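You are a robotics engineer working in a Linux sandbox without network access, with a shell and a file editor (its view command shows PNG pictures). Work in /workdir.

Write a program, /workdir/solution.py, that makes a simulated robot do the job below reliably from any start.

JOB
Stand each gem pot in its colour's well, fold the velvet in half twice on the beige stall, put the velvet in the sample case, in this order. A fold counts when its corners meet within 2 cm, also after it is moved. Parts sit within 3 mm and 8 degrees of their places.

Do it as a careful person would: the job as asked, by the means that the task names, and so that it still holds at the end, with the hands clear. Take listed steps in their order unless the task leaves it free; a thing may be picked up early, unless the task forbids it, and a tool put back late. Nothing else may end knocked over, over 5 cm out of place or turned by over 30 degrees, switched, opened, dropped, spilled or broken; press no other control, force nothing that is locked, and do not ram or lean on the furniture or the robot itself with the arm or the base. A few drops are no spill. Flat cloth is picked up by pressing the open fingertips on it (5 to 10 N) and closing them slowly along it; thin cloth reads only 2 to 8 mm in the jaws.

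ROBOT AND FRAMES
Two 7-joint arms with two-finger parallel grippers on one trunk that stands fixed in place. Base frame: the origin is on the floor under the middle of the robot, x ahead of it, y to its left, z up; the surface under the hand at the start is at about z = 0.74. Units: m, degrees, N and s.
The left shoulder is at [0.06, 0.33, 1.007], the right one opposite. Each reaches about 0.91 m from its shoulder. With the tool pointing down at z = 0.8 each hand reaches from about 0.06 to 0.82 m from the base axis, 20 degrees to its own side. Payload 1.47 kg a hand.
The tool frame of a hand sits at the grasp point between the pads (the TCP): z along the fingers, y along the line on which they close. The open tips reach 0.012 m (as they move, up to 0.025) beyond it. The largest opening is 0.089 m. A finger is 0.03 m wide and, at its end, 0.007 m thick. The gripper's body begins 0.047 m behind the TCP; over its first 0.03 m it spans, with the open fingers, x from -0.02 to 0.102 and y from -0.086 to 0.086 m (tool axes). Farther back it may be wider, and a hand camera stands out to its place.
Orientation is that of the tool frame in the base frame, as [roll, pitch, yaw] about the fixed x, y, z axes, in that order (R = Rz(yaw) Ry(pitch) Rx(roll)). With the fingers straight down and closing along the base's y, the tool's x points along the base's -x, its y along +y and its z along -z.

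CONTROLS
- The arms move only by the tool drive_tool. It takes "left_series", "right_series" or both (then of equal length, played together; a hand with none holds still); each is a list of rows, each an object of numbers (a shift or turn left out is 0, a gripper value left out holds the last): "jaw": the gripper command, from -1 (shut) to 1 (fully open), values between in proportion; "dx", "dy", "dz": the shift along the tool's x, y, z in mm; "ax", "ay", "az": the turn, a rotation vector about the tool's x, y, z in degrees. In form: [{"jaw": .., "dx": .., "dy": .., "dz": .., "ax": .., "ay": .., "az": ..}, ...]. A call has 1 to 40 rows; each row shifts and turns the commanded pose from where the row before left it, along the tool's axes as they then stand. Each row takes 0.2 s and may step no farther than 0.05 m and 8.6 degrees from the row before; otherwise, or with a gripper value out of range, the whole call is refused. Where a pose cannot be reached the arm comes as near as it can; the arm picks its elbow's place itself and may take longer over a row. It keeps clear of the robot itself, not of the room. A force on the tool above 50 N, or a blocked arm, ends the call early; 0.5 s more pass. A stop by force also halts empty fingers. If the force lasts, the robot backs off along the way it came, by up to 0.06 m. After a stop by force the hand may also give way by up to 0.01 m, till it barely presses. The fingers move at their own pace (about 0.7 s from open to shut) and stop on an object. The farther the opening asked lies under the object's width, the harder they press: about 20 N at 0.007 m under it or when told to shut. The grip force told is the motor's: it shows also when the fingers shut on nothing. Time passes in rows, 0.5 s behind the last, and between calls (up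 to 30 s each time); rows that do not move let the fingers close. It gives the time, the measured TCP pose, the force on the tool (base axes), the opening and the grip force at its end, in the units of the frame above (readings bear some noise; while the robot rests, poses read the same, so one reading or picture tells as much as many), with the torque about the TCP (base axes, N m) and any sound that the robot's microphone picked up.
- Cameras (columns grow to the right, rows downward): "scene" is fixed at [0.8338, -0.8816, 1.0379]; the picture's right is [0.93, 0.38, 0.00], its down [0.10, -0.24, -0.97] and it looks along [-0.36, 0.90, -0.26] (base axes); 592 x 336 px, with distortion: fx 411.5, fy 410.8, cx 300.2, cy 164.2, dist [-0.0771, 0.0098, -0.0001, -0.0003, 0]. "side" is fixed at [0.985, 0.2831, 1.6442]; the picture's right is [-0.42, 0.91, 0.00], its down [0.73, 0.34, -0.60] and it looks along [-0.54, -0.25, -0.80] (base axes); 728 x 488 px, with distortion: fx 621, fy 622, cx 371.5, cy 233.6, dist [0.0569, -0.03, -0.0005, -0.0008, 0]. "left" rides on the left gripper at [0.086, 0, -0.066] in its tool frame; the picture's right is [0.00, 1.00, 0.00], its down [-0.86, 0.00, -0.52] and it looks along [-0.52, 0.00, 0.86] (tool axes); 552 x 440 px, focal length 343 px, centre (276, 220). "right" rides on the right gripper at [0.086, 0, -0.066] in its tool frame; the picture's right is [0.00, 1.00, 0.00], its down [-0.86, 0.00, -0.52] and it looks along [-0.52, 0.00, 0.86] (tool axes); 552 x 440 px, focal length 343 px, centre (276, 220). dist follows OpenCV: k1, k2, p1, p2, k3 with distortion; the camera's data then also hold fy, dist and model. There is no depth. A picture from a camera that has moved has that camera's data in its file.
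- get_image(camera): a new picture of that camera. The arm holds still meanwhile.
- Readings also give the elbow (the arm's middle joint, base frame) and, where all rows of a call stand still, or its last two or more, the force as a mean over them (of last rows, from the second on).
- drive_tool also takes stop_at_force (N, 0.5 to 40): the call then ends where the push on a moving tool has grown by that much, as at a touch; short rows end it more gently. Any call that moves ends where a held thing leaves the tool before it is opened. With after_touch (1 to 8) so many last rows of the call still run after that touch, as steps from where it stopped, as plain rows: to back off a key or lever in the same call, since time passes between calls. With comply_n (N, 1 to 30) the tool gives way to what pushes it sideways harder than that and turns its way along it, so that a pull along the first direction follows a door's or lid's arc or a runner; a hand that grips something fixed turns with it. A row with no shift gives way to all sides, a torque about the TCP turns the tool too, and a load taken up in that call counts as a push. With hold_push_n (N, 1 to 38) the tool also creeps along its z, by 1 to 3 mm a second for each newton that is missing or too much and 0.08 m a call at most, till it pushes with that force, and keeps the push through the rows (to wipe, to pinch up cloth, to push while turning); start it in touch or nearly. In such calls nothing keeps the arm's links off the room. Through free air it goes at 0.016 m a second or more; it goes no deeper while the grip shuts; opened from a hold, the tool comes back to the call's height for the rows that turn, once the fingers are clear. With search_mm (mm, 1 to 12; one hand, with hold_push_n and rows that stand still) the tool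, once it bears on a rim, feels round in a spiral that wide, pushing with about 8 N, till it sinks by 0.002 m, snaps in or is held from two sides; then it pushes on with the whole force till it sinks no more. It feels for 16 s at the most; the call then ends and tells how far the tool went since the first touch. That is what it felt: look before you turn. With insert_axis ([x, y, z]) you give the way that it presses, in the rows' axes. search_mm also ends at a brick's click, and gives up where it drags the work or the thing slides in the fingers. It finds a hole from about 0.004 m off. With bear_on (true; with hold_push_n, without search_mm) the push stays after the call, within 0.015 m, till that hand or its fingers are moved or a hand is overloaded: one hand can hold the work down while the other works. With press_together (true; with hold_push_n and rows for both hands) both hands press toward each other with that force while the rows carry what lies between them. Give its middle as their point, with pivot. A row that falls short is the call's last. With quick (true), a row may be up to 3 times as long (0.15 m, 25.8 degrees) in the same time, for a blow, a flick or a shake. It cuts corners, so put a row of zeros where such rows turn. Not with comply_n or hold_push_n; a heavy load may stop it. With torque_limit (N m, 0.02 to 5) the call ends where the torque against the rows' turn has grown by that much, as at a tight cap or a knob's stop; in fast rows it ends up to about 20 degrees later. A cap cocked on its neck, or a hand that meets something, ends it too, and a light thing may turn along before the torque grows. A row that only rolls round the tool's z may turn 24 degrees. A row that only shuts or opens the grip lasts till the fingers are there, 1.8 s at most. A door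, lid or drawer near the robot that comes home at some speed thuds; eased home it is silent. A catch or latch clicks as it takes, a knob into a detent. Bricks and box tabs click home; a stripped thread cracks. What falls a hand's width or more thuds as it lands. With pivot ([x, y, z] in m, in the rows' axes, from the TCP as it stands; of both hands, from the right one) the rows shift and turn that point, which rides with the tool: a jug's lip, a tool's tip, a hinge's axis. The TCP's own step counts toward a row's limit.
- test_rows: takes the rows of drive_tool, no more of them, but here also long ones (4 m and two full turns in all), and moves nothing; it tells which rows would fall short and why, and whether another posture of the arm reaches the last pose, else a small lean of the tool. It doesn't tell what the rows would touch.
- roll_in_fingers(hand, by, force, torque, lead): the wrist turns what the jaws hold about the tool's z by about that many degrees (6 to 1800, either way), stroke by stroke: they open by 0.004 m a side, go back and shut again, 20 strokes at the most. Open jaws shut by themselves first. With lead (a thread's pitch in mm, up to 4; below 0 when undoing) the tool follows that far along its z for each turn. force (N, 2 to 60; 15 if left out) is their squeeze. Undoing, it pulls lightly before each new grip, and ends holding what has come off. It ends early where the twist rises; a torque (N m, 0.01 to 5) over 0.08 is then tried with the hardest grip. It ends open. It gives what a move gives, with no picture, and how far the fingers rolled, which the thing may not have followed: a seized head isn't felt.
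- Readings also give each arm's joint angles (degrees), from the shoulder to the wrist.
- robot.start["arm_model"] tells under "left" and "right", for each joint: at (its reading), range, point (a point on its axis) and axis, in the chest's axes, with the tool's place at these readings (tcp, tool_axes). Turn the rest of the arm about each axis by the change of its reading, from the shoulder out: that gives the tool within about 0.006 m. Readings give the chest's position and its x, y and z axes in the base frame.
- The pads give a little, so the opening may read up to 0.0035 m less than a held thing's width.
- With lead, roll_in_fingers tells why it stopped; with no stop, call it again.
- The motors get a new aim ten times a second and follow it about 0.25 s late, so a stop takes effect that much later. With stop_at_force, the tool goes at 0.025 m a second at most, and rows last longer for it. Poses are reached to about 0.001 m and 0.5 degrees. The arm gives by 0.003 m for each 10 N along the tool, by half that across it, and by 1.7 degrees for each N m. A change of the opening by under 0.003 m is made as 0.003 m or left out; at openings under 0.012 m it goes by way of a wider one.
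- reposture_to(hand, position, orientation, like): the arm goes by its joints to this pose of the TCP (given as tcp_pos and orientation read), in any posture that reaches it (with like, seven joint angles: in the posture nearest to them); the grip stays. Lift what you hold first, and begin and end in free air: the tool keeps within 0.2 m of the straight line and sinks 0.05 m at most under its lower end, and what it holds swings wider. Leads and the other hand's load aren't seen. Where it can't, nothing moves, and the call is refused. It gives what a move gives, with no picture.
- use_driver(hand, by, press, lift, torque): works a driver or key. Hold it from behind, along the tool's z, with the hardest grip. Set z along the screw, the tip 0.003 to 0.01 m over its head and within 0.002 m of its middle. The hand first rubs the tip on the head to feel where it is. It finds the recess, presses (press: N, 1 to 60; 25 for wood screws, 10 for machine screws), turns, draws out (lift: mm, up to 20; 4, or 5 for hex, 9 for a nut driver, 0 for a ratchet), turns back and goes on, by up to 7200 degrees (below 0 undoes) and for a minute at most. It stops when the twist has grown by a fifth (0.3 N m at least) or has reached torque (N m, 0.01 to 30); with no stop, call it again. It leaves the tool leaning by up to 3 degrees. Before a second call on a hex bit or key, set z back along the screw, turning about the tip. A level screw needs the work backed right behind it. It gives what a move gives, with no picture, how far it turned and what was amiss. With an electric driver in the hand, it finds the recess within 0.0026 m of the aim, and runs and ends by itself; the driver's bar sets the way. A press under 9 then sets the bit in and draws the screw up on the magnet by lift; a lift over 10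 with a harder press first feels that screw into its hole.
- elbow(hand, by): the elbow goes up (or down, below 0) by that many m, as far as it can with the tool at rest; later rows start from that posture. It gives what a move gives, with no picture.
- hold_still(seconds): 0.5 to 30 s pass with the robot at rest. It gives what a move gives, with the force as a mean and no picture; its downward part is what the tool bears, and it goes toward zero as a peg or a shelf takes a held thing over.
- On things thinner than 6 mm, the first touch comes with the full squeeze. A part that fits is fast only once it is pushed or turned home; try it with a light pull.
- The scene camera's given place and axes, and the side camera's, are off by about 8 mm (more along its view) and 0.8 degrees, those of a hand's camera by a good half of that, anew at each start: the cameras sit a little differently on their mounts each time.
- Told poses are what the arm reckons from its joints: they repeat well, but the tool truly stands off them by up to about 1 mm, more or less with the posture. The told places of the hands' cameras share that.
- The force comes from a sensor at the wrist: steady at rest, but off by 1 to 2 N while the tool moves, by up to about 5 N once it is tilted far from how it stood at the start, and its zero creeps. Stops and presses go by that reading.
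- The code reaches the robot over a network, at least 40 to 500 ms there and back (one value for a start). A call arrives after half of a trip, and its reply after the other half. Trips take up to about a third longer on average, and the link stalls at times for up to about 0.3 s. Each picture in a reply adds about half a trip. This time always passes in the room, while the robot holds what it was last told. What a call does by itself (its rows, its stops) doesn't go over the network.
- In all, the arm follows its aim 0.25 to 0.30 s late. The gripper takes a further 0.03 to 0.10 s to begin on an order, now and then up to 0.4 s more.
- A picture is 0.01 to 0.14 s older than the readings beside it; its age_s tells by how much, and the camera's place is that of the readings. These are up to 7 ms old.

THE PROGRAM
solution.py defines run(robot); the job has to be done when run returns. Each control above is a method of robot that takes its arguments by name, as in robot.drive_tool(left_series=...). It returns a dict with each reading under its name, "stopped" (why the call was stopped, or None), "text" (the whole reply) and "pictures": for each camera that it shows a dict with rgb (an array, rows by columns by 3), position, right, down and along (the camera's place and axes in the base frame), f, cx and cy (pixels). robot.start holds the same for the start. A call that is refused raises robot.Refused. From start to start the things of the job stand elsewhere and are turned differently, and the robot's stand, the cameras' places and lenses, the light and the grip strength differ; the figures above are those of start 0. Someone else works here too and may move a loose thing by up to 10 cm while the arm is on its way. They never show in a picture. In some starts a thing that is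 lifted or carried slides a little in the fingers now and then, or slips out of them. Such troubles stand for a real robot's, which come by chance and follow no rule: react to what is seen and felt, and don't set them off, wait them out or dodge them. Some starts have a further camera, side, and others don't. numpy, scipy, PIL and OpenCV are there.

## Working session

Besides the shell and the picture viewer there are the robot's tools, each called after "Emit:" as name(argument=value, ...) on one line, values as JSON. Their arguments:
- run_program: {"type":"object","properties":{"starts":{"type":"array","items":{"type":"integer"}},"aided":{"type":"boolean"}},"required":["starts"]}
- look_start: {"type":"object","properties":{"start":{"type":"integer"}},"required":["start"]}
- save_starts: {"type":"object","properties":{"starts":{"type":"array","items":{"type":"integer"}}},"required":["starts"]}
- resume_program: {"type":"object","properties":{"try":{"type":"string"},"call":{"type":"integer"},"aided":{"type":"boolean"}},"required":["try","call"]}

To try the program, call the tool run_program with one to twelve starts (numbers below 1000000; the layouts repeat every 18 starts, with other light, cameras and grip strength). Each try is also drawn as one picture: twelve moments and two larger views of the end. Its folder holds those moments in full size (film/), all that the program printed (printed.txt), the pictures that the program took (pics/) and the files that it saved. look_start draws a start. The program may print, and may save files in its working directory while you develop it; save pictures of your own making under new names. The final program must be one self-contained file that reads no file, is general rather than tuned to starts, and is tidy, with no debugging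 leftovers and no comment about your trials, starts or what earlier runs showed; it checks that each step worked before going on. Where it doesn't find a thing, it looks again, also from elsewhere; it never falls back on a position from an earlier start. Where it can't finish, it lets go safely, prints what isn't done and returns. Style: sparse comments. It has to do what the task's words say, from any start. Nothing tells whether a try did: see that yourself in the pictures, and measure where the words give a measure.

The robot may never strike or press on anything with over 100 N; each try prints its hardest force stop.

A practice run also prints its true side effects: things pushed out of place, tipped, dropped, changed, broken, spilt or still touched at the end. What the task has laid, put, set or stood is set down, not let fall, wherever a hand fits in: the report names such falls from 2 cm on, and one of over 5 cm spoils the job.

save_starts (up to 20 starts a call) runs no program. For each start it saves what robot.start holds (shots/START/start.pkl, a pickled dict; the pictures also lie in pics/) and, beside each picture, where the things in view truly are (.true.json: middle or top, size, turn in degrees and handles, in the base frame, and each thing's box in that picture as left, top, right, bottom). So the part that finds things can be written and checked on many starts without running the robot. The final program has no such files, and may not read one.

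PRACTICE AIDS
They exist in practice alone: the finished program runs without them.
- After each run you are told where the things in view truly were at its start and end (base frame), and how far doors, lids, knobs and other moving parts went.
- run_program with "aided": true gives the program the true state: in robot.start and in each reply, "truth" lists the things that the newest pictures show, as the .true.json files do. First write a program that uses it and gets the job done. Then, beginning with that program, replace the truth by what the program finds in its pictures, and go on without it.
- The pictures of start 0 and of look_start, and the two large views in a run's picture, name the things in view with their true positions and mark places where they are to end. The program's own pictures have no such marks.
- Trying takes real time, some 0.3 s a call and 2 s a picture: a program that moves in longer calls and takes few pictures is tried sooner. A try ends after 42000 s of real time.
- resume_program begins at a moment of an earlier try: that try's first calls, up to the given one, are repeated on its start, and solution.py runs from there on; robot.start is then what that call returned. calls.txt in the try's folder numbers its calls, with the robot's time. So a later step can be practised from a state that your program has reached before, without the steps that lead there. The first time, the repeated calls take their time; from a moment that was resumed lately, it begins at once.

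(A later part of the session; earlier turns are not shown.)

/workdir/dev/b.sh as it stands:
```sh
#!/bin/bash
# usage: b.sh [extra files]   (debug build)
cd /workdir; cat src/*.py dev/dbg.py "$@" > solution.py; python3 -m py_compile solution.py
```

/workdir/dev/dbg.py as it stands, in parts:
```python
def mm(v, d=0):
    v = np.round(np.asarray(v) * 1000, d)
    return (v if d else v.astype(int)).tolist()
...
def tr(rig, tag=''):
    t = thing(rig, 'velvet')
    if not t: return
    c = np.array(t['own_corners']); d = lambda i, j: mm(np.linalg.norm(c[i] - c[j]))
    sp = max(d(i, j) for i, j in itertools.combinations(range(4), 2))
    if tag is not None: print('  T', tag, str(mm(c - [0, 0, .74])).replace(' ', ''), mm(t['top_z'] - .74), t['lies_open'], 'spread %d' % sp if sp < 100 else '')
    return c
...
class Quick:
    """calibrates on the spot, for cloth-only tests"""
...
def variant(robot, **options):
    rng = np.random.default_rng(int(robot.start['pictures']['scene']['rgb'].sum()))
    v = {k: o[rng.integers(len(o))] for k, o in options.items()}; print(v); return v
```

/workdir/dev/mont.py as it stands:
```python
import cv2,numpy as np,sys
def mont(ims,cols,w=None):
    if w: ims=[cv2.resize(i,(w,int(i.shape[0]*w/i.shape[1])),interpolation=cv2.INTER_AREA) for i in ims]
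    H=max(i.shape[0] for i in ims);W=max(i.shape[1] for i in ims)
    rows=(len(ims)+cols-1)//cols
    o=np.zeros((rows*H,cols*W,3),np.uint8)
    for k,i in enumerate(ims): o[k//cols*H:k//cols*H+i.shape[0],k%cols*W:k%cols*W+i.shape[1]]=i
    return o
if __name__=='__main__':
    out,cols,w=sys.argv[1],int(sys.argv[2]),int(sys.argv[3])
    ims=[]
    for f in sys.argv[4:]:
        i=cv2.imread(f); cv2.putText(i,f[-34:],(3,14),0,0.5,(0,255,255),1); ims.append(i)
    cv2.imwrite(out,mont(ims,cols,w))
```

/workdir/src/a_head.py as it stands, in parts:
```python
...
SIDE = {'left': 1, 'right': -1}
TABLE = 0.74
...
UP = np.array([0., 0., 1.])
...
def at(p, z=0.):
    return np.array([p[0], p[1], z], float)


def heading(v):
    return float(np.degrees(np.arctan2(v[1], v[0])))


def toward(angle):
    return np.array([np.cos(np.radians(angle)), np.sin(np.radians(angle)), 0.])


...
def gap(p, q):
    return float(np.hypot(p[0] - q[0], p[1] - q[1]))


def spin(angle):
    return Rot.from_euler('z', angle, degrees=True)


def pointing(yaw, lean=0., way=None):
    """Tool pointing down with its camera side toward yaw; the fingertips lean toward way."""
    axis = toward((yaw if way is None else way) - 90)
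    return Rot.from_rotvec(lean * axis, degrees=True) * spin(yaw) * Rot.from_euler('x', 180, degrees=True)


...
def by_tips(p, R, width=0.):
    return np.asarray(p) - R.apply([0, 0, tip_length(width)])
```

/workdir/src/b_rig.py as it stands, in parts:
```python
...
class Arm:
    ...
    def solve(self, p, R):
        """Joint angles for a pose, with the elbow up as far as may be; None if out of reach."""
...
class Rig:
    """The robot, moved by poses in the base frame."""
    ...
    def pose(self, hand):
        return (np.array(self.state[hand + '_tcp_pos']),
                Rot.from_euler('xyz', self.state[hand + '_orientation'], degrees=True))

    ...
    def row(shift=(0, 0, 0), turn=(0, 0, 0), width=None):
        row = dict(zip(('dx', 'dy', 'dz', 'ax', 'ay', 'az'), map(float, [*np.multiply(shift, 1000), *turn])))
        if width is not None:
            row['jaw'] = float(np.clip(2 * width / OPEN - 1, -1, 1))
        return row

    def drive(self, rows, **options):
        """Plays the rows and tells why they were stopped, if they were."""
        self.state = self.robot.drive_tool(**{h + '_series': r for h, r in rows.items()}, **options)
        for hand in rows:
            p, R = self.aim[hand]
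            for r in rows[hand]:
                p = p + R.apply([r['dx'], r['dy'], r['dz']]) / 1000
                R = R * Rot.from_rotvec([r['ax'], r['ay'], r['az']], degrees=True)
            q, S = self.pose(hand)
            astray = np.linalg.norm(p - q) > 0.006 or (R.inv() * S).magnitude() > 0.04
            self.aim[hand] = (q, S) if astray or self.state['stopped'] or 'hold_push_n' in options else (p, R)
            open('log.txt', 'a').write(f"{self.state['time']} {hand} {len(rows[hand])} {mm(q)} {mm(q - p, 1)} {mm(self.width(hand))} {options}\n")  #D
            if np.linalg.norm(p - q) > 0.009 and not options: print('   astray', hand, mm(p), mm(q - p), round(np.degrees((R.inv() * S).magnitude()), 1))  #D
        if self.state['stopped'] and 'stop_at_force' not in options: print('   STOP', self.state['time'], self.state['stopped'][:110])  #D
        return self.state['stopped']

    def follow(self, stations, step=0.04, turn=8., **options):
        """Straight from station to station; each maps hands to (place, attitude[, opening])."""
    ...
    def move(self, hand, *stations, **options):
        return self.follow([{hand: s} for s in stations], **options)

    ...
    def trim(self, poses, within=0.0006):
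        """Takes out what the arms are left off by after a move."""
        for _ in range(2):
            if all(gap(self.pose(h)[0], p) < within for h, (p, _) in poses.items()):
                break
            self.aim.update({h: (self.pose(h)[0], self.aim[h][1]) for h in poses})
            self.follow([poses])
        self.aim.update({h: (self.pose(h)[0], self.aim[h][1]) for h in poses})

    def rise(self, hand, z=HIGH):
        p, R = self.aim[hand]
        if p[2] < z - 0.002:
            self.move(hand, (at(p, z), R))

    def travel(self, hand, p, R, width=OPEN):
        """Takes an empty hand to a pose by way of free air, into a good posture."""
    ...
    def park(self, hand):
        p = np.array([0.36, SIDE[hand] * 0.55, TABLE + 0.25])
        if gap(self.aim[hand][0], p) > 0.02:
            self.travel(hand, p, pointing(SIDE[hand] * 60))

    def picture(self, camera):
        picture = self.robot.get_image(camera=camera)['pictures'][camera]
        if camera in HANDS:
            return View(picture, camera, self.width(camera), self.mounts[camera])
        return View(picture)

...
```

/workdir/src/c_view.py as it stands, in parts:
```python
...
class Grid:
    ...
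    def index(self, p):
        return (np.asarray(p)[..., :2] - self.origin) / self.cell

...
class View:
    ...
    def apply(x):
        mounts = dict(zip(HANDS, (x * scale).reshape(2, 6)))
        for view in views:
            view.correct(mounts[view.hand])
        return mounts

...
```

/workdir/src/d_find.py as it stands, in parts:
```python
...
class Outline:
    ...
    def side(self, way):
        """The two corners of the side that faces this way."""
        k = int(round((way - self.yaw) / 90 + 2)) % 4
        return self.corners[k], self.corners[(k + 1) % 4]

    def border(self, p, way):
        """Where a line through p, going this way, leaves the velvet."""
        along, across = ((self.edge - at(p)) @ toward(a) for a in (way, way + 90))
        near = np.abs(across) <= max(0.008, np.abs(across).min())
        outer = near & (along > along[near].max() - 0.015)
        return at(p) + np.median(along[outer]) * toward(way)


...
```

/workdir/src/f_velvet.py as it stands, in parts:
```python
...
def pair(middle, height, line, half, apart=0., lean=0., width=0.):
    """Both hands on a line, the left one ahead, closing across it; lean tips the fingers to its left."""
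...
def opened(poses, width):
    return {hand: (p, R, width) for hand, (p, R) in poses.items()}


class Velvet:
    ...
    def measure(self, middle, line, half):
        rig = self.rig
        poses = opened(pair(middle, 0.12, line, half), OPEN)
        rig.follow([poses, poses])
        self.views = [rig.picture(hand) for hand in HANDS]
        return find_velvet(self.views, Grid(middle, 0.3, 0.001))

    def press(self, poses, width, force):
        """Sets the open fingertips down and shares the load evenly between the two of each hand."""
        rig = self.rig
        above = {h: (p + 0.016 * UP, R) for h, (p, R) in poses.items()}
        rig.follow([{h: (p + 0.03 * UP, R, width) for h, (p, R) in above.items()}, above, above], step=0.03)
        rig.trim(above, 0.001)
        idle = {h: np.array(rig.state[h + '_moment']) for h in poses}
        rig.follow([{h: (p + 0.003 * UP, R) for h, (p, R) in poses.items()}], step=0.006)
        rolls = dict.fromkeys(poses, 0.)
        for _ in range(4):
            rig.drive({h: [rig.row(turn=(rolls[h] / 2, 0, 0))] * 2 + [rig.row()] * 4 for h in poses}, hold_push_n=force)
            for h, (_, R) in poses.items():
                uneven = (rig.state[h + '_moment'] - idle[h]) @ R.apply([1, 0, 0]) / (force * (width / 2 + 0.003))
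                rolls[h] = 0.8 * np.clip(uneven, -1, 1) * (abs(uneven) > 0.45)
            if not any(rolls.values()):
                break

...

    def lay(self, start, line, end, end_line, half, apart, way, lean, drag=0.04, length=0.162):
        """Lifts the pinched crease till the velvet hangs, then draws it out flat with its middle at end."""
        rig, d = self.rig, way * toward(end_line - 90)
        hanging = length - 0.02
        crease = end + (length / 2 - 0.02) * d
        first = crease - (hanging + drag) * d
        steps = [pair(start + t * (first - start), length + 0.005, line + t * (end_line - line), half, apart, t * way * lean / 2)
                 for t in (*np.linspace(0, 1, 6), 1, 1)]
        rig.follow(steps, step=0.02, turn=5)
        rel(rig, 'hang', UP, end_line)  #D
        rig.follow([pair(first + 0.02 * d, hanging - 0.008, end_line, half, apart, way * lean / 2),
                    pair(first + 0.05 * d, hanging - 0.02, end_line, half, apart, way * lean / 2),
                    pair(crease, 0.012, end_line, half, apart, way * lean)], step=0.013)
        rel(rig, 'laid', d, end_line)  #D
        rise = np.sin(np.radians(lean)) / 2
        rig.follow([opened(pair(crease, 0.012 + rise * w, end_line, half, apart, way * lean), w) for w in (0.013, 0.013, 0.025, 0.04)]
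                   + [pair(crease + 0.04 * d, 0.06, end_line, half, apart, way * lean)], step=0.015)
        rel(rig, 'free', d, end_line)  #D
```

Emit:
run_program(starts=[7,25,43,61,79,97], aided=true)

```text
start 7: the program ran to its end; ended at 262 s after 120 calls; force stops 1, the hardest at 64 N; side effects: none; picture: runs/030_start7/film.png
truly, at the start (base frame, m): red gem pot middle [0.553, -0.074, 0.757], turned -138.0 degrees; yellow gem pot middle [0.466, -0.109, 0.757], turned 13.0 degrees; green gem pot middle [0.491, -0.2, 0.757], turned -8.0 degrees; blue gem pot middle [0.371, -0.101, 0.757], turned 75.0 degrees; black gem pot middle [0.612, -0.198, 0.757], turned -77.0 degrees; velvet middle [0.481, 0.211, 0.74], its own corners [[0.383, 0.426, 0.741], [0.272, 0.122, 0.741], [0.573, 0.006, 0.741], [0.684, 0.309, 0.741]], 100% lying open; beige stall top [0.585, -0.04, 0.74], turned -90.0 degrees; sample case top [0.48, -0.355, 0.746], turned -90.0 degrees; sample case middle [0.448, -0.355, 0.755], turned -90.0 degrees
truly, at the end (base frame, m): red gem pot middle [0.553, -0.074, 0.757], turned -138.0 degrees; yellow gem pot middle [0.466, -0.109, 0.757], turned 13.0 degrees; green gem pot middle [0.491, -0.2, 0.757], turned -8.0 degrees; blue gem pot middle [0.371, -0.101, 0.757], turned 75.0 degrees; black gem pot middle [0.612, -0.198, 0.757], turned -77.0 degrees; velvet middle [0.533, 0.129, 0.745], its own corners [[0.679, 0.064, 0.741], [0.399, 0.058, 0.741], [0.44, 0.016, 0.741], [0.667, 0.063, 0.742]], 46% lying open; beige stall top [0.585, -0.04, 0.74], turned -90.0 degrees; sample case top [0.48, -0.355, 0.746], turned -90.0 degrees; bracelet roll middle [0.87, -0.04, 0.776], turned -91.0 degrees; bracelet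 roll middle [0.87, 0.35, 0.776], turned -89.0 degrees
{'way': -1}
  widths [1.9, 1.9] | hang o[-5,-4] l[-6,-7] | laid o[-3,0] l[-6,-6] | free o[-3,0] l[-6,-6] top 17
0 w 0.046 f 12 n 0.028  widths [6.0, 1.9] bottom/top [24, 43] [18, 22]
6 w 0.04 f 5 n 0.016  widths [1.9, 1.9] bottom/top [-5, 20] [-13, 15]
-6 w 0.046 f 22 n 0.028  widths [6.5, 2.9]   astray left [603, 190, 818] [-5, 2, -9] 1.3
   astray right [628, 97, 817] [-3, -4, -13] 1.0
 bottom/top [45, 35] [5, 3]
   astray left [598, 192, 757] [3, -3, 12] 0.8
   astray right [624, 92, 753] [3, 2, 15] 0.6
3 w 0.052 f 22 n 0.028  widths [73.2, 74.0]   STOP 225.2 stopped in row 6 (right hand): the held thing left the tool; the commanded pose is now the measured one
 bottom/top [35, 47] [2, 4]
   astray left [464, 166, 723] [10, -2, 45] 1.8
   astray right [495, 75, 721] [8, 5, 47] 2.1
   STOP 227.1 stopped in row 5 (left hand): the force on the tool passed its limit at 64 N (the readings are from after the 
-3 w 0.04 f 5 n 0.028  widths [1.9, 5.6] bottom/top [12, 12] [38, 38]

start 25: the program ran to its end; ended at 264 s after 118 calls; force stops 0; side effects: none; picture: runs/030_start25/film.png
truly, at the start (base frame, m): red gem pot middle [0.553, -0.074, 0.757], turned -138.0 degrees; yellow gem pot middle [0.466, -0.109, 0.757], turned 13.0 degrees; green gem pot middle [0.491, -0.2, 0.757], turned -8.0 degrees; blue gem pot middle [0.371, -0.101, 0.757], turned 75.0 degrees; black gem pot middle [0.612, -0.199, 0.757], turned -77.0 degrees; velvet middle [0.481, 0.211, 0.74], its own corners [[0.383, 0.426, 0.741], [0.272, 0.122, 0.741], [0.573, 0.005, 0.741], [0.684, 0.309, 0.741]], 100% lying open; beige stall top [0.585, -0.04, 0.74], turned -90.0 degrees; sample case top [0.48, -0.355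, 0.746], turned -90.0 degrees; sample case middle [0.448, -0.355, 0.755], turned -90.0 degrees
truly, at the end (base frame, m): red gem pot middle [0.553, -0.074, 0.757], turned -138.0 degrees; yellow gem pot middle [0.466, -0.109, 0.757], turned 13.0 degrees; green gem pot middle [0.491, -0.2, 0.757], turned -8.0 degrees; blue gem pot middle [0.371, -0.101, 0.757], turned 75.0 degrees; black gem pot middle [0.612, -0.199, 0.757], turned -77.0 degrees; velvet middle [0.525, 0.136, 0.747], its own corners [[0.679, 0.108, 0.741], [0.442, 0.048, 0.741], [0.442, 0.038, 0.742], [0.663, 0.085, 0.741]], 38% lying open; beige stall top [0.585, -0.04, 0.74], turned -90.0 degrees; sample case top [0.48, -0.355, 0.746], turned -90.0 degrees; bracelet roll middle [0.87, -0.04, 0.776], turned -91.0 degrees; bracelet roll middle [0.87, 0.35, 0.776], turned -89.0 degrees
{'way': -1}
  widths [2.0, 2.0] | hang o[-5,-7] l[-7,-6] | laid o[-1,-2] l[-6,-6] | free o[-1,-2] l[-6,-6] top 16
   astray left [502, 121, 870] [-2, 0, -40] 0.4
   STOP 96.5 stopped in row 3 (left hand): the held thing left the tool; the commanded pose is now the measured one
0 w 0.04 f 22 n 0.028  widths [4.0, 2.0]   astray right [514, 65, 817] [-3, -4, -9] 0.7
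 bottom/top [33, 41] [6, 16]
   astray right [510, 61, 757] [3, 1, 9] 0.4
6 w 0.052 f 12 n 0.028  widths [2.7, 2.0] bottom/top [14, 23] [-1, 17]
-6 w 0.052 f 5 n 0.016  widths [12.0, 3.5] bottom/top [31, 25] [39, 24]
3 w 0.04 f 22 n 0.016  widths [2.0, 2.0]   astray right [493, 67, 817] [-3, -3, -9] 0.9
 bottom/top [7, 19] [-4, -7]
   astray right [490, 64, 757] [2, 2, 10] 0.6
-3 w 0.052 f 5 n 0.016  widths [2.5, 4.7] bottom/top [9, 40] [35, 39]

start 43: the program ran to its end; ended at 253 s after 119 calls; force stops 1, the hardest at 61 N; side effects: none; picture: runs/030_start43/film.png
truly, at the start (base frame, m): red gem pot middle [0.553, -0.074, 0.757], turned -138.0 degrees; yellow gem pot middle [0.466, -0.109, 0.757], turned 13.0 degrees; green gem pot middle [0.491, -0.2, 0.757], turned -8.0 degrees; blue gem pot middle [0.371, -0.101, 0.757], turned 75.0 degrees; black gem pot middle [0.612, -0.199, 0.757], turned -77.0 degrees; velvet middle [0.481, 0.211, 0.74], its own corners [[0.383, 0.426, 0.741], [0.272, 0.122, 0.741], [0.573, 0.005, 0.741], [0.684, 0.309, 0.741]], 100% lying open; beige stall top [0.585, -0.04, 0.74], turned -90.0 degrees; sample case top [0.48, -0.355, 0.746], turned -90.0 degrees; sample case middle [0.448, -0.355, 0.755], turned -90.0 degrees
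truly, at the end (base frame, m): red gem pot middle [0.553, -0.074, 0.757], turned -138.0 degrees; yellow gem pot middle [0.466, -0.109, 0.757], turned 13.0 degrees; green gem pot middle [0.491, -0.2, 0.757], turned -8.0 degrees; blue gem pot middle [0.371, -0.101, 0.757], turned 75.0 degrees; black gem pot middle [0.612, -0.199, 0.757], turned -77.0 degrees; velvet middle [0.51, 0.138, 0.746], its own corners [[0.626, 0.233, 0.745], [0.396, 0.231, 0.741], [0.394, 0.217, 0.741], [0.642, 0.179, 0.741]], 41% lying open; beige stall top [0.585, -0.04, 0.74], turned -90.0 degrees; sample case top [0.48, -0.355, 0.746], turned -90.0 degrees; bracelet roll middle [0.87, -0.04, 0.776], turned -91.0 degrees; bracelet roll middle [0.87, 0.35, 0.776], turned -89.0 degrees
{'way': 1}
  widths [2.0, 2.0] | hang o[1,0] l[-10,-7] | laid o[-5,-7] l[-8,-7] | free o[-5,-7] l[-8,-7] top 16
0 w 0.046 f 22 n 0.016  widths [2.5, 8.1]   astray right [510, 76, 817] [-4, -3, -11] 1.2
 bottom/top [38, 41] [26, 27]
   astray right [506, 73, 755] [3, 3, 15] 0.6
6 w 0.052 f 5 n 0.028  widths [2.0, 2.8] bottom/top [0, 28] [-10, 15]
-6 w 0.052 f 22 n 0.028  widths [73.1, 2.8]   astray right [602, 100, 817] [-3, -4, -12] 1.2
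 bottom/top [26, 38] [-6, -3]
   astray left [574, 198, 721] [11, -1, 49] 1.3
   astray right [598, 96, 753] [1, 0, 17] 0.1
   STOP 185.5 stopped in row 6 (left hand): the force on the tool passed its limit at 61 N (the readings are from after the 
3 w 0.046 f 12 n 0.028  widths [3.1, 2.8] bottom/top [18, 25] [36, 41]
-3 w 0.04 f 12 n 0.016  widths [3.6, 2.0] bottom/top [31, 35] [50, 47]

start 61: the program ran to its end; ended at 229 s after 116 calls; force stops 0; side effects: none; picture: runs/030_start61/film.png
truly, at the start (base frame, m): red gem pot middle [0.553, -0.074, 0.757], turned -138.0 degrees; yellow gem pot middle [0.466, -0.109, 0.757], turned 13.0 degrees; green gem pot middle [0.491, -0.2, 0.757], turned -8.0 degrees; blue gem pot middle [0.371, -0.101, 0.757], turned 75.0 degrees; black gem pot middle [0.612, -0.199, 0.757], turned -77.0 degrees; velvet middle [0.481, 0.211, 0.74], its own corners [[0.383, 0.426, 0.741], [0.272, 0.122, 0.741], [0.573, 0.005, 0.741], [0.684, 0.309, 0.741]], 100% lying open; beige stall top [0.585, -0.04, 0.74], turned -90.0 degrees; sample case top [0.48, -0.355, 0.746], turned -90.0 degrees; sample case middle [0.448, -0.355, 0.755], turned -90.0 degrees
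truly, at the end (base frame, m): red gem pot middle [0.553, -0.074, 0.757], turned -138.0 degrees; yellow gem pot middle [0.466, -0.109, 0.757], turned 13.0 degrees; green gem pot middle [0.491, -0.2, 0.757], turned -8.0 degrees; blue gem pot middle [0.371, -0.101, 0.757], turned 75.0 degrees; black gem pot middle [0.612, -0.199, 0.757], turned -77.0 degrees; velvet middle [0.496, 0.122, 0.746], its own corners [[0.567, 0.228, 0.742], [0.38, 0.203, 0.741], [0.352, 0.172, 0.741], [0.587, 0.2, 0.741]], 40% lying open; beige stall top [0.585, -0.04, 0.74], turned -90.0 degrees; sample case top [0.48, -0.355, 0.746], turned -90.0 degrees; bracelet roll middle [0.87, -0.04, 0.776], turned -91.0 degrees; bracelet roll middle [0.87, 0.35, 0.776], turned -89.0 degrees; sample case middle [0.448, -0.355, 0.755], turned -90.0 degrees
{'way': 1}
  widths [2.0, 2.0] | hang o[0,1] l[-8,-6] | laid o[-5,-8] l[-8,-6] | free o[-5,-8] l[-8,-6] top 15
0 w 0.046 f 5 n 0.016  widths [2.4, 2.0] bottom/top [37, 40] [38, 40]
6 w 0.04 f 5 n 0.028  widths [2.0, 5.1] bottom/top [-6, 4] [-23, 16]
-6 w 0.04 f 5 n 0.016  widths [2.0, 2.0] bottom/top [10, 16] [-28, 11]
3 w 0.046 f 12 n 0.016  widths [2.0, 5.4] bottom/top [20, 13] [11, 42]
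-3 w 0.046 f 5 n 0.016  widths [3.1, 11.6] bottom/top [15, 31] [34, 47]

start 79: the program ran to its end; ended at 237 s after 118 calls; force stops 0; side effects: none; picture: runs/030_start79/film.png
truly, at the start (base frame, m): red gem pot middle [0.553, -0.074, 0.757], turned -138.0 degrees; yellow gem pot middle [0.466, -0.109, 0.757], turned 13.0 degrees; green gem pot middle [0.491, -0.2, 0.757], turned -8.0 degrees; blue gem pot middle [0.371, -0.101, 0.757], turned 75.0 degrees; black gem pot middle [0.612, -0.199, 0.757], turned -77.0 degrees; velvet middle [0.481, 0.211, 0.74], its own corners [[0.383, 0.426, 0.741], [0.272, 0.122, 0.741], [0.573, 0.005, 0.741], [0.684, 0.309, 0.741]], 100% lying open; beige stall top [0.585, -0.04, 0.74], turned -90.0 degrees; sample case top [0.48, -0.355, 0.746], turned -90.0 degrees; sample case middle [0.448, -0.355, 0.755], turned -90.0 degrees
truly, at the end (base frame, m): red gem pot middle [0.553, -0.074, 0.757], turned -138.0 degrees; yellow gem pot middle [0.466, -0.109, 0.757], turned 13.0 degrees; green gem pot middle [0.491, -0.2, 0.757], turned -8.0 degrees; blue gem pot middle [0.371, -0.101, 0.757], turned 75.0 degrees; black gem pot middle [0.612, -0.199, 0.757], turned -77.0 degrees; velvet middle [0.493, 0.109, 0.745], its own corners [[0.603, 0.217, 0.743], [0.373, 0.185, 0.741], [0.368, 0.175, 0.741], [0.623, 0.182, 0.741]], 42% lying open; beige stall top [0.585, -0.04, 0.74], turned -90.0 degrees; sample case top [0.48, -0.355, 0.746], turned -90.0 degrees; bracelet roll middle [0.87, -0.04, 0.776], turned -91.0 degrees; bracelet roll middle [0.87, 0.35, 0.776], turned -89.0 degrees; sample case middle [0.448, -0.355, 0.755], turned -90.0 degrees
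{'way': 1}
  widths [2.0, 2.0] | hang o[1,2] l[-9,-7] | laid o[-4,-6] l[-8,-5] | free o[-4,-7] l[-7,-5] top 14
0 w 0.052 f 12 n 0.028  widths [2.3, 2.0] bottom/top [34, 47] [33, 34]
6 w 0.046 f 12 n 0.016  widths [5.2, 2.3] bottom/top [26, 25] [-31, 19]
-6 w 0.046 f 5 n 0.028  widths [5.2, 2.0] bottom/top [16, 14] [35, 25]
3 w 0.04 f 5 n 0.028  widths [2.0, 5.9] bottom/top [7, 18] [32, 41]
-3 w 0.052 f 5 n 0.028  widths [12.1, 2.3] bottom/top [24, 21] [-3, 36]

start 97: the program ran to its end; ended at 288 s after 117 calls; force stops 2, the hardest at 66 N; side effects: none; picture: runs/030_start97/film.png
truly, at the start (base frame, m): red gem pot middle [0.553, -0.074, 0.757], turned -138.0 degrees; yellow gem pot middle [0.466, -0.109, 0.757], turned 13.0 degrees; green gem pot middle [0.491, -0.2, 0.757], turned -8.0 degrees; blue gem pot middle [0.371, -0.101, 0.757], turned 75.0 degrees; black gem pot middle [0.612, -0.199, 0.757], turned -77.0 degrees; velvet middle [0.481, 0.211, 0.74], its own corners [[0.383, 0.426, 0.741], [0.272, 0.122, 0.741], [0.573, 0.005, 0.741], [0.684, 0.309, 0.741]], 100% lying open; beige stall top [0.585, -0.04, 0.74], turned -90.0 degrees; sample case top [0.48, -0.355, 0.746], turned -90.0 degrees; sample case middle [0.448, -0.355, 0.755], turned -90.0 degrees
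truly, at the end (base frame, m): red gem pot middle [0.553, -0.074, 0.757], turned -138.0 degrees; yellow gem pot middle [0.466, -0.109, 0.757], turned 13.0 degrees; green gem pot middle [0.491, -0.2, 0.757], turned -8.0 degrees; blue gem pot middle [0.371, -0.101, 0.757], turned 75.0 degrees; black gem pot middle [0.612, -0.199, 0.757], turned -77.0 degrees; velvet middle [0.511, 0.137, 0.744], its own corners [[0.657, 0.076, 0.741], [0.416, 0.073, 0.741], [0.39, 0.049, 0.752], [0.648, 0.062, 0.741]], 47% lying open; beige stall top [0.585, -0.04, 0.74], turned -90.0 degrees; sample case top [0.48, -0.355, 0.746], turned -90.0 degrees; bracelet roll middle [0.87, -0.04, 0.776], turned -91.0 degrees; bracelet roll middle [0.87, 0.35, 0.776], turned -89.0 degrees; sample case middle [0.448, -0.355, 0.755], turned -90.0 degrees
{'way': -1}
  widths [2.0, 2.0] | hang o[-4,-7] l[-7,-6] | laid o[0,-2] l[-7,-6] | free o[-1,-3] l[-7,-7] top 16
0 w 0.052 f 22 n 0.028  widths [91.3, 91.3]   STOP 137.9 stopped in row 6 (left hand): the held thing left the tool; the commanded pose is now the measured one
 bottom/top [36, 44] [-5, 4]
   astray left [497, 162, 718] [8, -2, 50] 0.8
   astray right [514, 65, 717] [7, 5, 51] 0.6
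   STOP 139.8 stopped in row 5 (left hand): the force on the tool passed its limit at 62 N (the readings are from after the 
6 w 0.046 f 12 n 0.016   astray right [424, 47, 775] [-4, -2, -8] 0.9
  widths [2.0, 4.0] bottom/top [35, 34] [34, 23]
-6 w 0.04 f 12 n 0.028  widths [5.9, 5.6] bottom/top [27, 17] [8, 11]
3 w 0.052 f 22 n 0.028  widths [91.6, 91.3]   STOP 254.3 stopped in row 6 (left hand): the held thing left the tool; the commanded pose is now the measured one
 bottom/top [18, 18] [-9, -8]
   astray left [447, 163, 718] [8, 0, 50] 0.8
   astray right [466, 73, 718] [7, 2, 51] 1.1
   STOP 256.1 stopped in row 5 (left hand): the force on the tool passed its limit at 66 N (the readings are from after the 
-3 w 0.052 f 12 n 0.016  widths [3.6, 12.8] bottom/top [22, 20] [22, 36]
```

```bash
cd /workdir && python3 - <<'E'
s=open('src/f_velvet.py').read()
a=s.index("    def press("); b=s.index("    def lay(")
s=s[:a]+'''    def press(self, poses, force):
        """Sets the open fingertips down and shares the load evenly between the two of each hand."""
        rig = self.rig
        above = {h: (p + 0.016 * UP, R) for h, (p, R, _) in poses.items()}
        rig.follow([{h: (p + 0.046 * UP, R, w) for h, (p, R, w) in poses.items()}, above, above], step=0.03)
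        rig.trim(above, 0.001)
        idle = {h: np.array(rig.state[h + '_moment']) for h in poses}
        rig.follow([{h: (p + 0.003 * UP, R) for h, (p, R, _) in poses.items()}], step=0.006)
        rolls = dict.fromkeys(poses, 0.)
        for _ in range(4):
            rig.drive({h: [rig.row(turn=(rolls[h] / 2, 0, 0))] * 2 + [rig.row()] * 4 for h in poses}, hold_push_n=force)
            for h, (_, R, w) in poses.items():
                uneven = (rig.state[h + '_moment'] - idle[h]) @ R.apply([1, 0, 0]) / (force * (w / 2 + 0.003))
                rolls[h] = 0.8 * np.clip(uneven, -1, 1) * (abs(uneven) > 0.45)
            if not any(rolls.values()):
                break

    def ease_off(self, hands):
        self.rig.drive({h: [self.rig.row((0, 0, -0.004))] * 2 + [self.rig.row()] * 2 for h in hands})
        self.rig.aim.update({h: self.rig.pose(h) for h in hands})

    def slide(self, hand, spot, yaw, goal, turn):
        """Draws the velvet over the felt under the open fingertips."""
        rig, width, R = self.rig, 0.08, pointing(yaw)
        if not rig.travel(hand, at(spot, TABLE + 0.08), R, width):
            return False
        self.press({hand: (by_tips(at(spot, TABLE), R, width), R, width)}, 6)
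        p, R = rig.aim[hand]
        rig.move(hand, (at(goal, p[2]), spin(turn) * R), step=0.01, turn=2, hold_push_n=6)
        self.ease_off([hand])
        rig.rise(hand)
        return True

    def pinch(self, poses, force=8):
        rig = self.rig
        self.press(poses, force)
        rig.drive({h: [rig.row(width=w * k) for k in [*np.linspace(1, 0, 8), 0, 0]] for h, (_, _, w) in poses.items()}, hold_push_n=force)
        self.ease_off(poses)
        print('  widths', [mm(rig.width(h), 1) for h in poses], end='')  #D

'''+s[b:]
open('src/f_velvet.py','w').write(s)
s=open('src/b_rig.py').read()
s=s.replace('''        p, R = self.aim[hand]
        if p[2] < z - 0.002:
            self.move(hand, (at(p, z), R))
''','''        for _ in range(2):
            p, R = self.aim[hand]
            if p[2] < z - 0.01:
                self.move(hand, (at(p, z), R))
''')
open('src/b_rig.py','w').write(s)
E
cat >> dev/dbg.py <<'E'
def fold_one(rig, V, way, rot, lean=30):
    A, B, C, D = tr(rig, None); mid = at((A + C) / 2); line = heading(A - B)
    for h, (p, R) in pair(mid, 0.12, line, 0.13).items(): rig.travel(h, p, R)
    o = V.measure(mid, line, 0.13)
    l, r = (o.border(np.mean(o.side(a), 0), a) for a in (line, line + 180)); line = heading(l - r); half = gap(l, r) / 2 - 0.016
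    V.pinch(opened(pair((l + r) / 2, 0, line, half, width=0.04), 0.04))
    c = np.array([0.54 if way < 0 else 0.42, 0.17, 0]); end = 95
    V.lay((l + r) / 2, line, c, end, half, 0, way, lean)
    o = V.measure(c, end, 0.13)
    rig.park('right')
    c2 = np.array([0.50, 0.12, 0])
    V.slide('left', o.middle, end - 90, c2, 90 * rot)
    for h, (p, R) in pair(c2, 0.12, end, 0.09).items(): rig.travel(h, p, R)
    return c2, end
E
cat > dev/r5.py <<'E'
def run(robot):
    rig = Rig(robot); V = Velvet(Quick(rig))
    k = variant(robot, rot=[1, -1], wc=[0.04, 0.047], nc=[0.025, 0.034])
    c2, end = fold_one(rig, V, 1, k['rot'])
    o = V.measure(c2, end, 0.09)
    l, r = (o.border(np.mean(o.side(a), 0), a) for a in (end, end + 180)); line = heading(l - r)
    (nl, wl), (nr, wr) = [(0.018, 0.046), (k['nc'], k['wc'])][::-k['rot']]
    l, r = l - nl * toward(line), r + nr * toward(line); half = gap(l, r) / 2
    P = pair((l + r) / 2, 0, line, half, 5, width=0.044)
    V.pinch({'left': (*P['left'], wl), 'right': (*P['right'], wr)}); rig.picture('left'); rig.picture('right')
    c3 = np.array([0.57, 0.1, 0])
    V.lay((l + r) / 2, line, c3, 95, half, 5, -1, 30)
    V.measure(c3, 95, 0.08)
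E
dev/b.sh dev/r5.py
```

```text
(no output)
```

Emit:
run_program(starts=[7,25,43,61,79,97], aided=true)

```text
start 7: the program ran to its end; ended at 125 s after 59 calls; force stops 0; side effects: none; picture: runs/031_start7/film.png
truly, at the start (base frame, m): red gem pot middle [0.553, -0.074, 0.757], turned -138.0 degrees; yellow gem pot middle [0.466, -0.109, 0.757], turned 13.0 degrees; green gem pot middle [0.491, -0.2, 0.757], turned -8.0 degrees; blue gem pot middle [0.371, -0.101, 0.757], turned 75.0 degrees; black gem pot middle [0.612, -0.198, 0.757], turned -77.0 degrees; velvet middle [0.481, 0.211, 0.74], its own corners [[0.383, 0.426, 0.741], [0.272, 0.122, 0.741], [0.573, 0.006, 0.741], [0.684, 0.309, 0.741]], 100% lying open; beige stall top [0.585, -0.04, 0.74], turned -90.0 degrees; sample case top [0.48, -0.355, 0.746], turned -90.0 degrees; sample case middle [0.448, -0.355, 0.755], turned -90.0 degrees
truly, at the end (base frame, m): red gem pot middle [0.553, -0.074, 0.757], turned -138.0 degrees; yellow gem pot middle [0.466, -0.109, 0.757], turned 13.0 degrees; green gem pot middle [0.491, -0.2, 0.757], turned -8.0 degrees; blue gem pot middle [0.371, -0.101, 0.757], turned 75.0 degrees; black gem pot middle [0.612, -0.198, 0.757], turned -77.0 degrees; velvet middle [0.569, 0.098, 0.746], its own corners [[0.638, 0.199, 0.742], [0.613, 0.174, 0.74], [0.633, 0.17, 0.741], [0.642, 0.188, 0.741]], 26% lying open; beige stall top [0.585, -0.04, 0.74], turned -90.0 degrees; sample case top [0.48, -0.355, 0.746], turned -90.0 degrees; bracelet roll middle [0.87, -0.04, 0.776], turned -91.0 degrees; bracelet roll middle [0.87, 0.35, 0.776], turned -89.0 degrees; sample case middle [0.448, -0.355, 0.755], turned -90.0 degrees
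{'rot': -1, 'wc': 0.04, 'nc': 0.034}
  widths [1.9, 1.9] | hang o[1,0] l[-9,-6] | laid o[-6,-7] l[-9,-6] | free o[-5,-6] l[-8,-7] top 14
  widths [1.9, 5.3] | hang s[-9,-4,6,6] t[20,-13,-8,1] SP 62 | laid s[8,-19,0,11] t[14,-6,-12,4] SP 33 | free s[8,-19,0,11] t[16,-7,-13,4] SP 35 top 30

start 25: the program ran to its end; ended at 122 s after 58 calls; force stops 0; side effects: none; picture: runs/031_start25/film.png
truly, at the start (base frame, m): red gem pot middle [0.553, -0.074, 0.757], turned -138.0 degrees; yellow gem pot middle [0.466, -0.109, 0.757], turned 13.0 degrees; green gem pot middle [0.491, -0.2, 0.757], turned -8.0 degrees; blue gem pot middle [0.371, -0.101, 0.757], turned 75.0 degrees; black gem pot middle [0.612, -0.199, 0.757], turned -77.0 degrees; velvet middle [0.481, 0.211, 0.74], its own corners [[0.383, 0.426, 0.741], [0.272, 0.122, 0.741], [0.573, 0.005, 0.741], [0.684, 0.309, 0.741]], 100% lying open; beige stall top [0.585, -0.04, 0.74], turned -90.0 degrees; sample case top [0.48, -0.355, 0.746], turned -90.0 degrees; sample case middle [0.448, -0.355, 0.755], turned -90.0 degrees
truly, at the end (base frame, m): red gem pot middle [0.553, -0.074, 0.757], turned -138.0 degrees; yellow gem pot middle [0.466, -0.109, 0.757], turned 13.0 degrees; green gem pot middle [0.491, -0.2, 0.757], turned -8.0 degrees; blue gem pot middle [0.371, -0.101, 0.757], turned 75.0 degrees; black gem pot middle [0.612, -0.199, 0.757], turned -77.0 degrees; velvet middle [0.57, 0.097, 0.746], its own corners [[0.641, 0.192, 0.741], [0.615, 0.175, 0.741], [0.617, 0.166, 0.741], [0.645, 0.185, 0.741]], 26% lying open; beige stall top [0.585, -0.04, 0.74], turned -90.0 degrees; sample case top [0.48, -0.355, 0.746], turned -90.0 degrees; bracelet roll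 middle [0.87, -0.04, 0.776], turned -91.0 degrees; bracelet roll middle [0.87, 0.35, 0.776], turned -89.0 degrees; sample case middle [0.448, -0.355, 0.755], turned -90.0 degrees
{'rot': -1, 'wc': 0.04, 'nc': 0.025}
  widths [2.0, 2.0] | hang o[1,0] l[-9,-5] | laid o[-4,-8] l[-7,-6] | free o[-3,-8] l[-7,-6] top 14
  widths [2.5, 2.0] | hang s[-3,-7,6,4] t[9,-5,-7,3] SP 32 | laid s[11,-14,-13,16] t[11,-3,-12,5] SP 34 | free s[13,-15,-14,16] t[11,-3,-12,4] SP 35 top 31

start 43: the program ran to its end; ended at 121 s after 59 calls; force stops 0; side effects: none; picture: runs/031_start43/film.png
truly, at the start (base frame, m): red gem pot middle [0.553, -0.074, 0.757], turned -138.0 degrees; yellow gem pot middle [0.466, -0.109, 0.757], turned 13.0 degrees; green gem pot middle [0.491, -0.2, 0.757], turned -8.0 degrees; blue gem pot middle [0.371, -0.101, 0.757], turned 75.0 degrees; black gem pot middle [0.612, -0.199, 0.757], turned -77.0 degrees; velvet middle [0.481, 0.211, 0.74], its own corners [[0.383, 0.426, 0.741], [0.272, 0.122, 0.741], [0.573, 0.005, 0.741], [0.684, 0.309, 0.741]], 100% lying open; beige stall top [0.585, -0.04, 0.74], turned -90.0 degrees; sample case top [0.48, -0.355, 0.746], turned -90.0 degrees; sample case middle [0.448, -0.355, 0.755], turned -90.0 degrees
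truly, at the end (base frame, m): red gem pot middle [0.553, -0.074, 0.757], turned -138.0 degrees; yellow gem pot middle [0.466, -0.109, 0.757], turned 13.0 degrees; green gem pot middle [0.491, -0.2, 0.757], turned -8.0 degrees; blue gem pot middle [0.371, -0.101, 0.757], turned 75.0 degrees; black gem pot middle [0.612, -0.199, 0.757], turned -77.0 degrees; velvet middle [0.573, 0.109, 0.746], its own corners [[0.65, 0.032, 0.741], [0.654, 0.041, 0.744], [0.663, 0.045, 0.741], [0.657, 0.046, 0.741]], 27% lying open; beige stall top [0.585, -0.04, 0.74], turned -90.0 degrees; sample case top [0.48, -0.355, 0.746], turned -90.0 degrees; bracelet roll middle [0.87, -0.04, 0.776], turned -91.0 degrees; bracelet roll middle [0.87, 0.35, 0.776], turned -89.0 degrees; sample case middle [0.448, -0.355, 0.755], turned -90.0 degrees
{'rot': 1, 'wc': 0.047, 'nc': 0.034}
  widths [2.0, 2.0] | hang o[2,0] l[-9,-6] | laid o[-4,-8] l[-8,-6] | free o[-4,-8] l[-8,-6] top 15
  widths [2.0, 2.0] | hang s[1,-10,6,5] t[-11,6,9,-4] SP 46 | laid s[-6,-3,8,2] t[-8,0,3,5] SP 18 | free s[-7,-2,7,1] t[-8,0,3,5] SP 18 top 27

start 61: the program ran to its end; ended at 129 s after 58 calls; force stops 0; side effects: none; picture: runs/031_start61/film.png
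truly, at the start (base frame, m): red gem pot middle [0.553, -0.074, 0.757], turned -138.0 degrees; yellow gem pot middle [0.466, -0.109, 0.757], turned 13.0 degrees; green gem pot middle [0.491, -0.2, 0.757], turned -8.0 degrees; blue gem pot middle [0.371, -0.101, 0.757], turned 75.0 degrees; black gem pot middle [0.612, -0.199, 0.757], turned -77.0 degrees; velvet middle [0.481, 0.211, 0.74], its own corners [[0.383, 0.426, 0.741], [0.272, 0.122, 0.741], [0.573, 0.005, 0.741], [0.684, 0.309, 0.741]], 100% lying open; beige stall top [0.585, -0.04, 0.74], turned -90.0 degrees; sample case top [0.48, -0.355, 0.746], turned -90.0 degrees; sample case middle [0.448, -0.355, 0.755], turned -90.0 degrees
truly, at the end (base frame, m): red gem pot middle [0.553, -0.074, 0.757], turned -138.0 degrees; yellow gem pot middle [0.466, -0.109, 0.757], turned 13.0 degrees; green gem pot middle [0.491, -0.2, 0.757], turned -8.0 degrees; blue gem pot middle [0.371, -0.101, 0.757], turned 75.0 degrees; black gem pot middle [0.612, -0.199, 0.757], turned -77.0 degrees; velvet middle [0.574, 0.105, 0.746], its own corners [[0.65, 0.023, 0.741], [0.652, 0.038, 0.744], [0.662, 0.043, 0.742], [0.658, 0.035, 0.741]], 28% lying open; beige stall top [0.585, -0.04, 0.74], turned -90.0 degrees; sample case top [0.48, -0.355, 0.746], turned -90.0 degrees; bracelet roll middle [0.87, -0.04, 0.776], turned -91.0 degrees; bracelet roll middle [0.87, 0.35, 0.776], turned -89.0 degrees; sample case middle [0.448, -0.355, 0.755], turned -90.0 degrees
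{'rot': 1, 'wc': 0.047, 'nc': 0.025}
  widths [2.0, 2.0] | hang o[1,1] l[-7,-5] | laid o[-5,-6] l[-7,-5] | free o[-5,-6] l[-7,-5] top 13
  widths [2.0, 2.0] | hang s[1,-11,6,4] t[-12,6,13,-6] SP 48 | laid s[-7,-3,8,2] t[-12,4,8,0] SP 25 | free s[-7,-3,7,3] t[-11,4,8,0] SP 23 top 29

start 79: the program ran to its end; ended at 120 s after 58 calls; force stops 0; side effects: none; picture: runs/031_start79/film.png
truly, at the start (base frame, m): red gem pot middle [0.553, -0.074, 0.757], turned -138.0 degrees; yellow gem pot middle [0.466, -0.109, 0.757], turned 13.0 degrees; green gem pot middle [0.491, -0.2, 0.757], turned -8.0 degrees; blue gem pot middle [0.371, -0.101, 0.757], turned 75.0 degrees; black gem pot middle [0.612, -0.199, 0.757], turned -77.0 degrees; velvet middle [0.481, 0.211, 0.74], its own corners [[0.383, 0.426, 0.741], [0.272, 0.122, 0.741], [0.573, 0.005, 0.741], [0.684, 0.309, 0.741]], 100% lying open; beige stall top [0.585, -0.04, 0.74], turned -90.0 degrees; sample case top [0.48, -0.355, 0.746], turned -90.0 degrees; sample case middle [0.448, -0.355, 0.755], turned -90.0 degrees
truly, at the end (base frame, m): red gem pot middle [0.553, -0.074, 0.757], turned -138.0 degrees; yellow gem pot middle [0.466, -0.109, 0.757], turned 13.0 degrees; green gem pot middle [0.491, -0.2, 0.757], turned -8.0 degrees; blue gem pot middle [0.371, -0.101, 0.757], turned 75.0 degrees; black gem pot middle [0.612, -0.199, 0.757], turned -77.0 degrees; velvet middle [0.583, 0.15, 0.752], its own corners [[0.653, 0.023, 0.741], [0.653, 0.037, 0.741], [0.683, 0.239, 0.741], [0.566, 0.215, 0.741]], 35% lying open; beige stall top [0.585, -0.04, 0.74], turned -90.0 degrees; sample case top [0.48, -0.355, 0.746], turned -90.0 degrees; bracelet roll middle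 [0.87, -0.04, 0.776], turned -91.0 degrees; bracelet roll middle [0.87, 0.35, 0.776], turned -89.0 degrees; sample case middle [0.448, -0.355, 0.755], turned -90.0 degrees
{'rot': 1, 'wc': 0.04, 'nc': 0.025}
  widths [2.0, 2.0] | hang o[1,0] l[-8,-5] | laid o[-4,-7] l[-7,-5] | free o[-4,-7] l[-6,-6] top 15
   STOP 79.5 stopped in row 4 (left hand): the held thing left the tool; the commanded pose is now the measured one
  widths [2.0, 2.0] | hang o[19,29] l[183,199] | laid o[-70,46] l[199,197] | free o[-70,47] l[199,199] top 52

start 97: the program ran to its end; ended at 133 s after 60 calls; force stops 0; side effects: none; picture: runs/031_start97/film.png
truly, at the start (base frame, m): red gem pot middle [0.553, -0.074, 0.757], turned -138.0 degrees; yellow gem pot middle [0.466, -0.109, 0.757], turned 13.0 degrees; green gem pot middle [0.491, -0.2, 0.757], turned -8.0 degrees; blue gem pot middle [0.371, -0.101, 0.757], turned 75.0 degrees; black gem pot middle [0.612, -0.199, 0.757], turned -77.0 degrees; velvet middle [0.481, 0.211, 0.74], its own corners [[0.383, 0.426, 0.741], [0.272, 0.122, 0.741], [0.573, 0.005, 0.741], [0.684, 0.309, 0.741]], 100% lying open; beige stall top [0.585, -0.04, 0.74], turned -90.0 degrees; sample case top [0.48, -0.355, 0.746], turned -90.0 degrees; sample case middle [0.448, -0.355, 0.755], turned -90.0 degrees
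truly, at the end (base frame, m): red gem pot middle [0.553, -0.074, 0.757], turned -138.0 degrees; yellow gem pot middle [0.466, -0.109, 0.757], turned 13.0 degrees; green gem pot middle [0.491, -0.2, 0.757], turned -8.0 degrees; blue gem pot middle [0.371, -0.101, 0.757], turned 75.0 degrees; black gem pot middle [0.612, -0.199, 0.757], turned -77.0 degrees; velvet middle [0.57, 0.101, 0.747], its own corners [[0.639, 0.018, 0.741], [0.646, 0.027, 0.742], [0.661, 0.041, 0.741], [0.654, 0.032, 0.741]], 27% lying open; beige stall top [0.585, -0.04, 0.74], turned -90.0 degrees; sample case top [0.48, -0.355, 0.746], turned -90.0 degrees; bracelet roll middle [0.87, -0.04, 0.776], turned -91.0 degrees; bracelet roll middle [0.87, 0.35, 0.776], turned -89.0 degrees; sample case middle [0.448, -0.355, 0.755], turned -90.0 degrees
{'rot': 1, 'wc': 0.04, 'nc': 0.025}
  widths [2.0, 2.0] | hang o[0,1] l[-8,-6] | laid o[-5,-5] l[-7,-5] | free o[-5,-6] l[-7,-6] top 14
  widths [2.0, 2.3] | hang s[2,-16,7,8] t[-7,-3,12,-1] SP 41 | laid s[-11,-4,12,4] t[-10,-3,10,3] SP 30 | free s[-12,-4,12,4] t[-10,-2,10,2] SP 32 top 33
```

```bash
cd /workdir && cat > dev/r6.py <<'E'
def sidegrip(hand, lean, roll, way=None):
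    way = -90 * SIDE[hand] if way is None else way
    return pointing(0 + (way + 90 * SIDE[hand]), lean, way) * Rot.from_euler('z', roll, degrees=True)
def run(robot):
    rig = Rig(robot); rig.park('left')
    for hand, ys in (('right', (0.05, 0.15, 0.22, 0.3)), ('left', (0.28, 0.35, 0.43))):
        for x in (0.175,):
            for y in ys:
              for lean in (40, 60):
                R = sidegrip(hand, lean, 0); p = by_tips([x, y, TABLE + 0.03], R, 0.03)
                q = rig.arms[hand].solve(p, R)
                ok = rig.travel(hand, p + [0.15, 0, 0.08], R, 0.04)
                rig.move(hand, (p + [0, 0, 0.04], R), (p, R), (p, R))
                print(hand, x, y, lean, q is not None, ok, mm(rig.pose(hand)[0] - p), np.round(rig.state[hand + '_joint angles']).astype(int).tolist())
                if y in (0.22, 0.35): rig.picture('scene')
                rig.move(hand, (p + [0.15, 0, 0.1], R))
        rig.park(hand)
E
dev/b.sh dev/r6.py
```

```text
(no output)
```

Emit:
run_program(starts=[12], aided=true)

```text
start 12: the program ran to its end; ended at 113 s after 65 calls; force stops 0; side effects: none; picture: runs/032_start12/film.png
truly, at the start (base frame, m): red gem pot middle [0.531, -0.157, 0.757], turned -53.0 degrees; yellow gem pot middle [0.364, -0.097, 0.757], turned -3.0 degrees; green gem pot middle [0.422, -0.102, 0.757], turned 77.0 degrees; blue gem pot middle [0.418, -0.191, 0.757], turned 154.0 degrees; black gem pot middle [0.568, -0.096, 0.757], turned -64.0 degrees; velvet middle [0.459, 0.165, 0.74], its own corners [[0.295, 0.335, 0.741], [0.292, 0.011, 0.741], [0.615, 0.002, 0.742], [0.618, 0.325, 0.741]], 100% lying open; beige stall top [0.535, -0.04, 0.74], turned -90.0 degrees; sample case top [0.43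, -0.355, 0.746], turned -90.0 degrees; sample case middle [0.398, -0.355, 0.755], turned -90.0 degrees; bracelet roll middle [0.82, -0.04, 0.776], turned -91.0 degrees
truly, at the end (base frame, m): red gem pot middle [0.531, -0.157, 0.757], turned -53.0 degrees; yellow gem pot middle [0.364, -0.097, 0.757], turned -3.0 degrees; green gem pot middle [0.422, -0.102, 0.757], turned 77.0 degrees; blue gem pot middle [0.418, -0.191, 0.757], turned 154.0 degrees; black gem pot middle [0.568, -0.096, 0.757], turned -64.0 degrees; velvet middle [0.459, 0.165, 0.74], its own corners [[0.295, 0.335, 0.741], [0.292, 0.011, 0.741], [0.615, 0.002, 0.742], [0.618, 0.325, 0.741]], 100% lying open; beige stall top [0.535, -0.04, 0.74], turned -90.0 degrees; sample case top [0.43, -0.355, 0.746], turned -90.0 degrees; sample case middle [0.398, -0.355, 0.755], turned -90.0 degrees
right 0.175 0.05 40 True True [0, 0, 0] [58, 0, 15, 154, 139, 17, -64]
right 0.175 0.05 60 True True [-1, 0, -1] [51, 5, 9, 166, 146, 52, -84]
right 0.175 0.15 40 True True [0, 0, 0] [72, 15, 6, 135, 141, 11, -62]
right 0.175 0.15 60 True True [0, 0, 0] [61, 15, 8, 148, 155, 43, -84]
right 0.175 0.22 40 True True [0, 0, 1] [80, 24, 1, 122, 133, 7, -50]
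right 0.175 0.22 60 True True [0, -1, -1] [68, 23, 5, 134, 158, 38, -83]
right 0.175 0.3 40 True True [0, 0, 0] [49, 41, 40, 118, 49, -19, 20]
right 0.175 0.3 60 True True [0, -1, 0] [77, 32, 0, 117, 158, 30, -77]
   astray left [175, 296, 789] [7, -1, 41] 0.3
left 0.175 0.28 40 False True [7, -1, 41] [-3, -92, -85, 181, -45, 92, 0]
   astray left [175, 302, 783] [0, 0, 39] 0.2
left 0.175 0.28 60 True True [0, 0, 39] [-44, -12, -13, 172, 28, 76, -77]
left 0.175 0.35 40 True True [1, 0, 0] [-45, -20, -13, 175, 19, 61, -70]
left 0.175 0.35 60 True True [0, 0, 0] [-42, 9, -20, 159, 26, 72, -87]
left 0.175 0.43 40 True True [0, 0, 0] [-42, -6, -24, 161, 15, 63, -77]
left 0.175 0.43 60 True True [0, 0, 0] [-58, 17, -11, 145, 20, 78, -87]
```

```bash
cd /workdir; python3 dev/mont.py dev/m.png 2 800 $(ls runs/032*/pics/*scene.png | tail -4)
```

```text
(no output)
```

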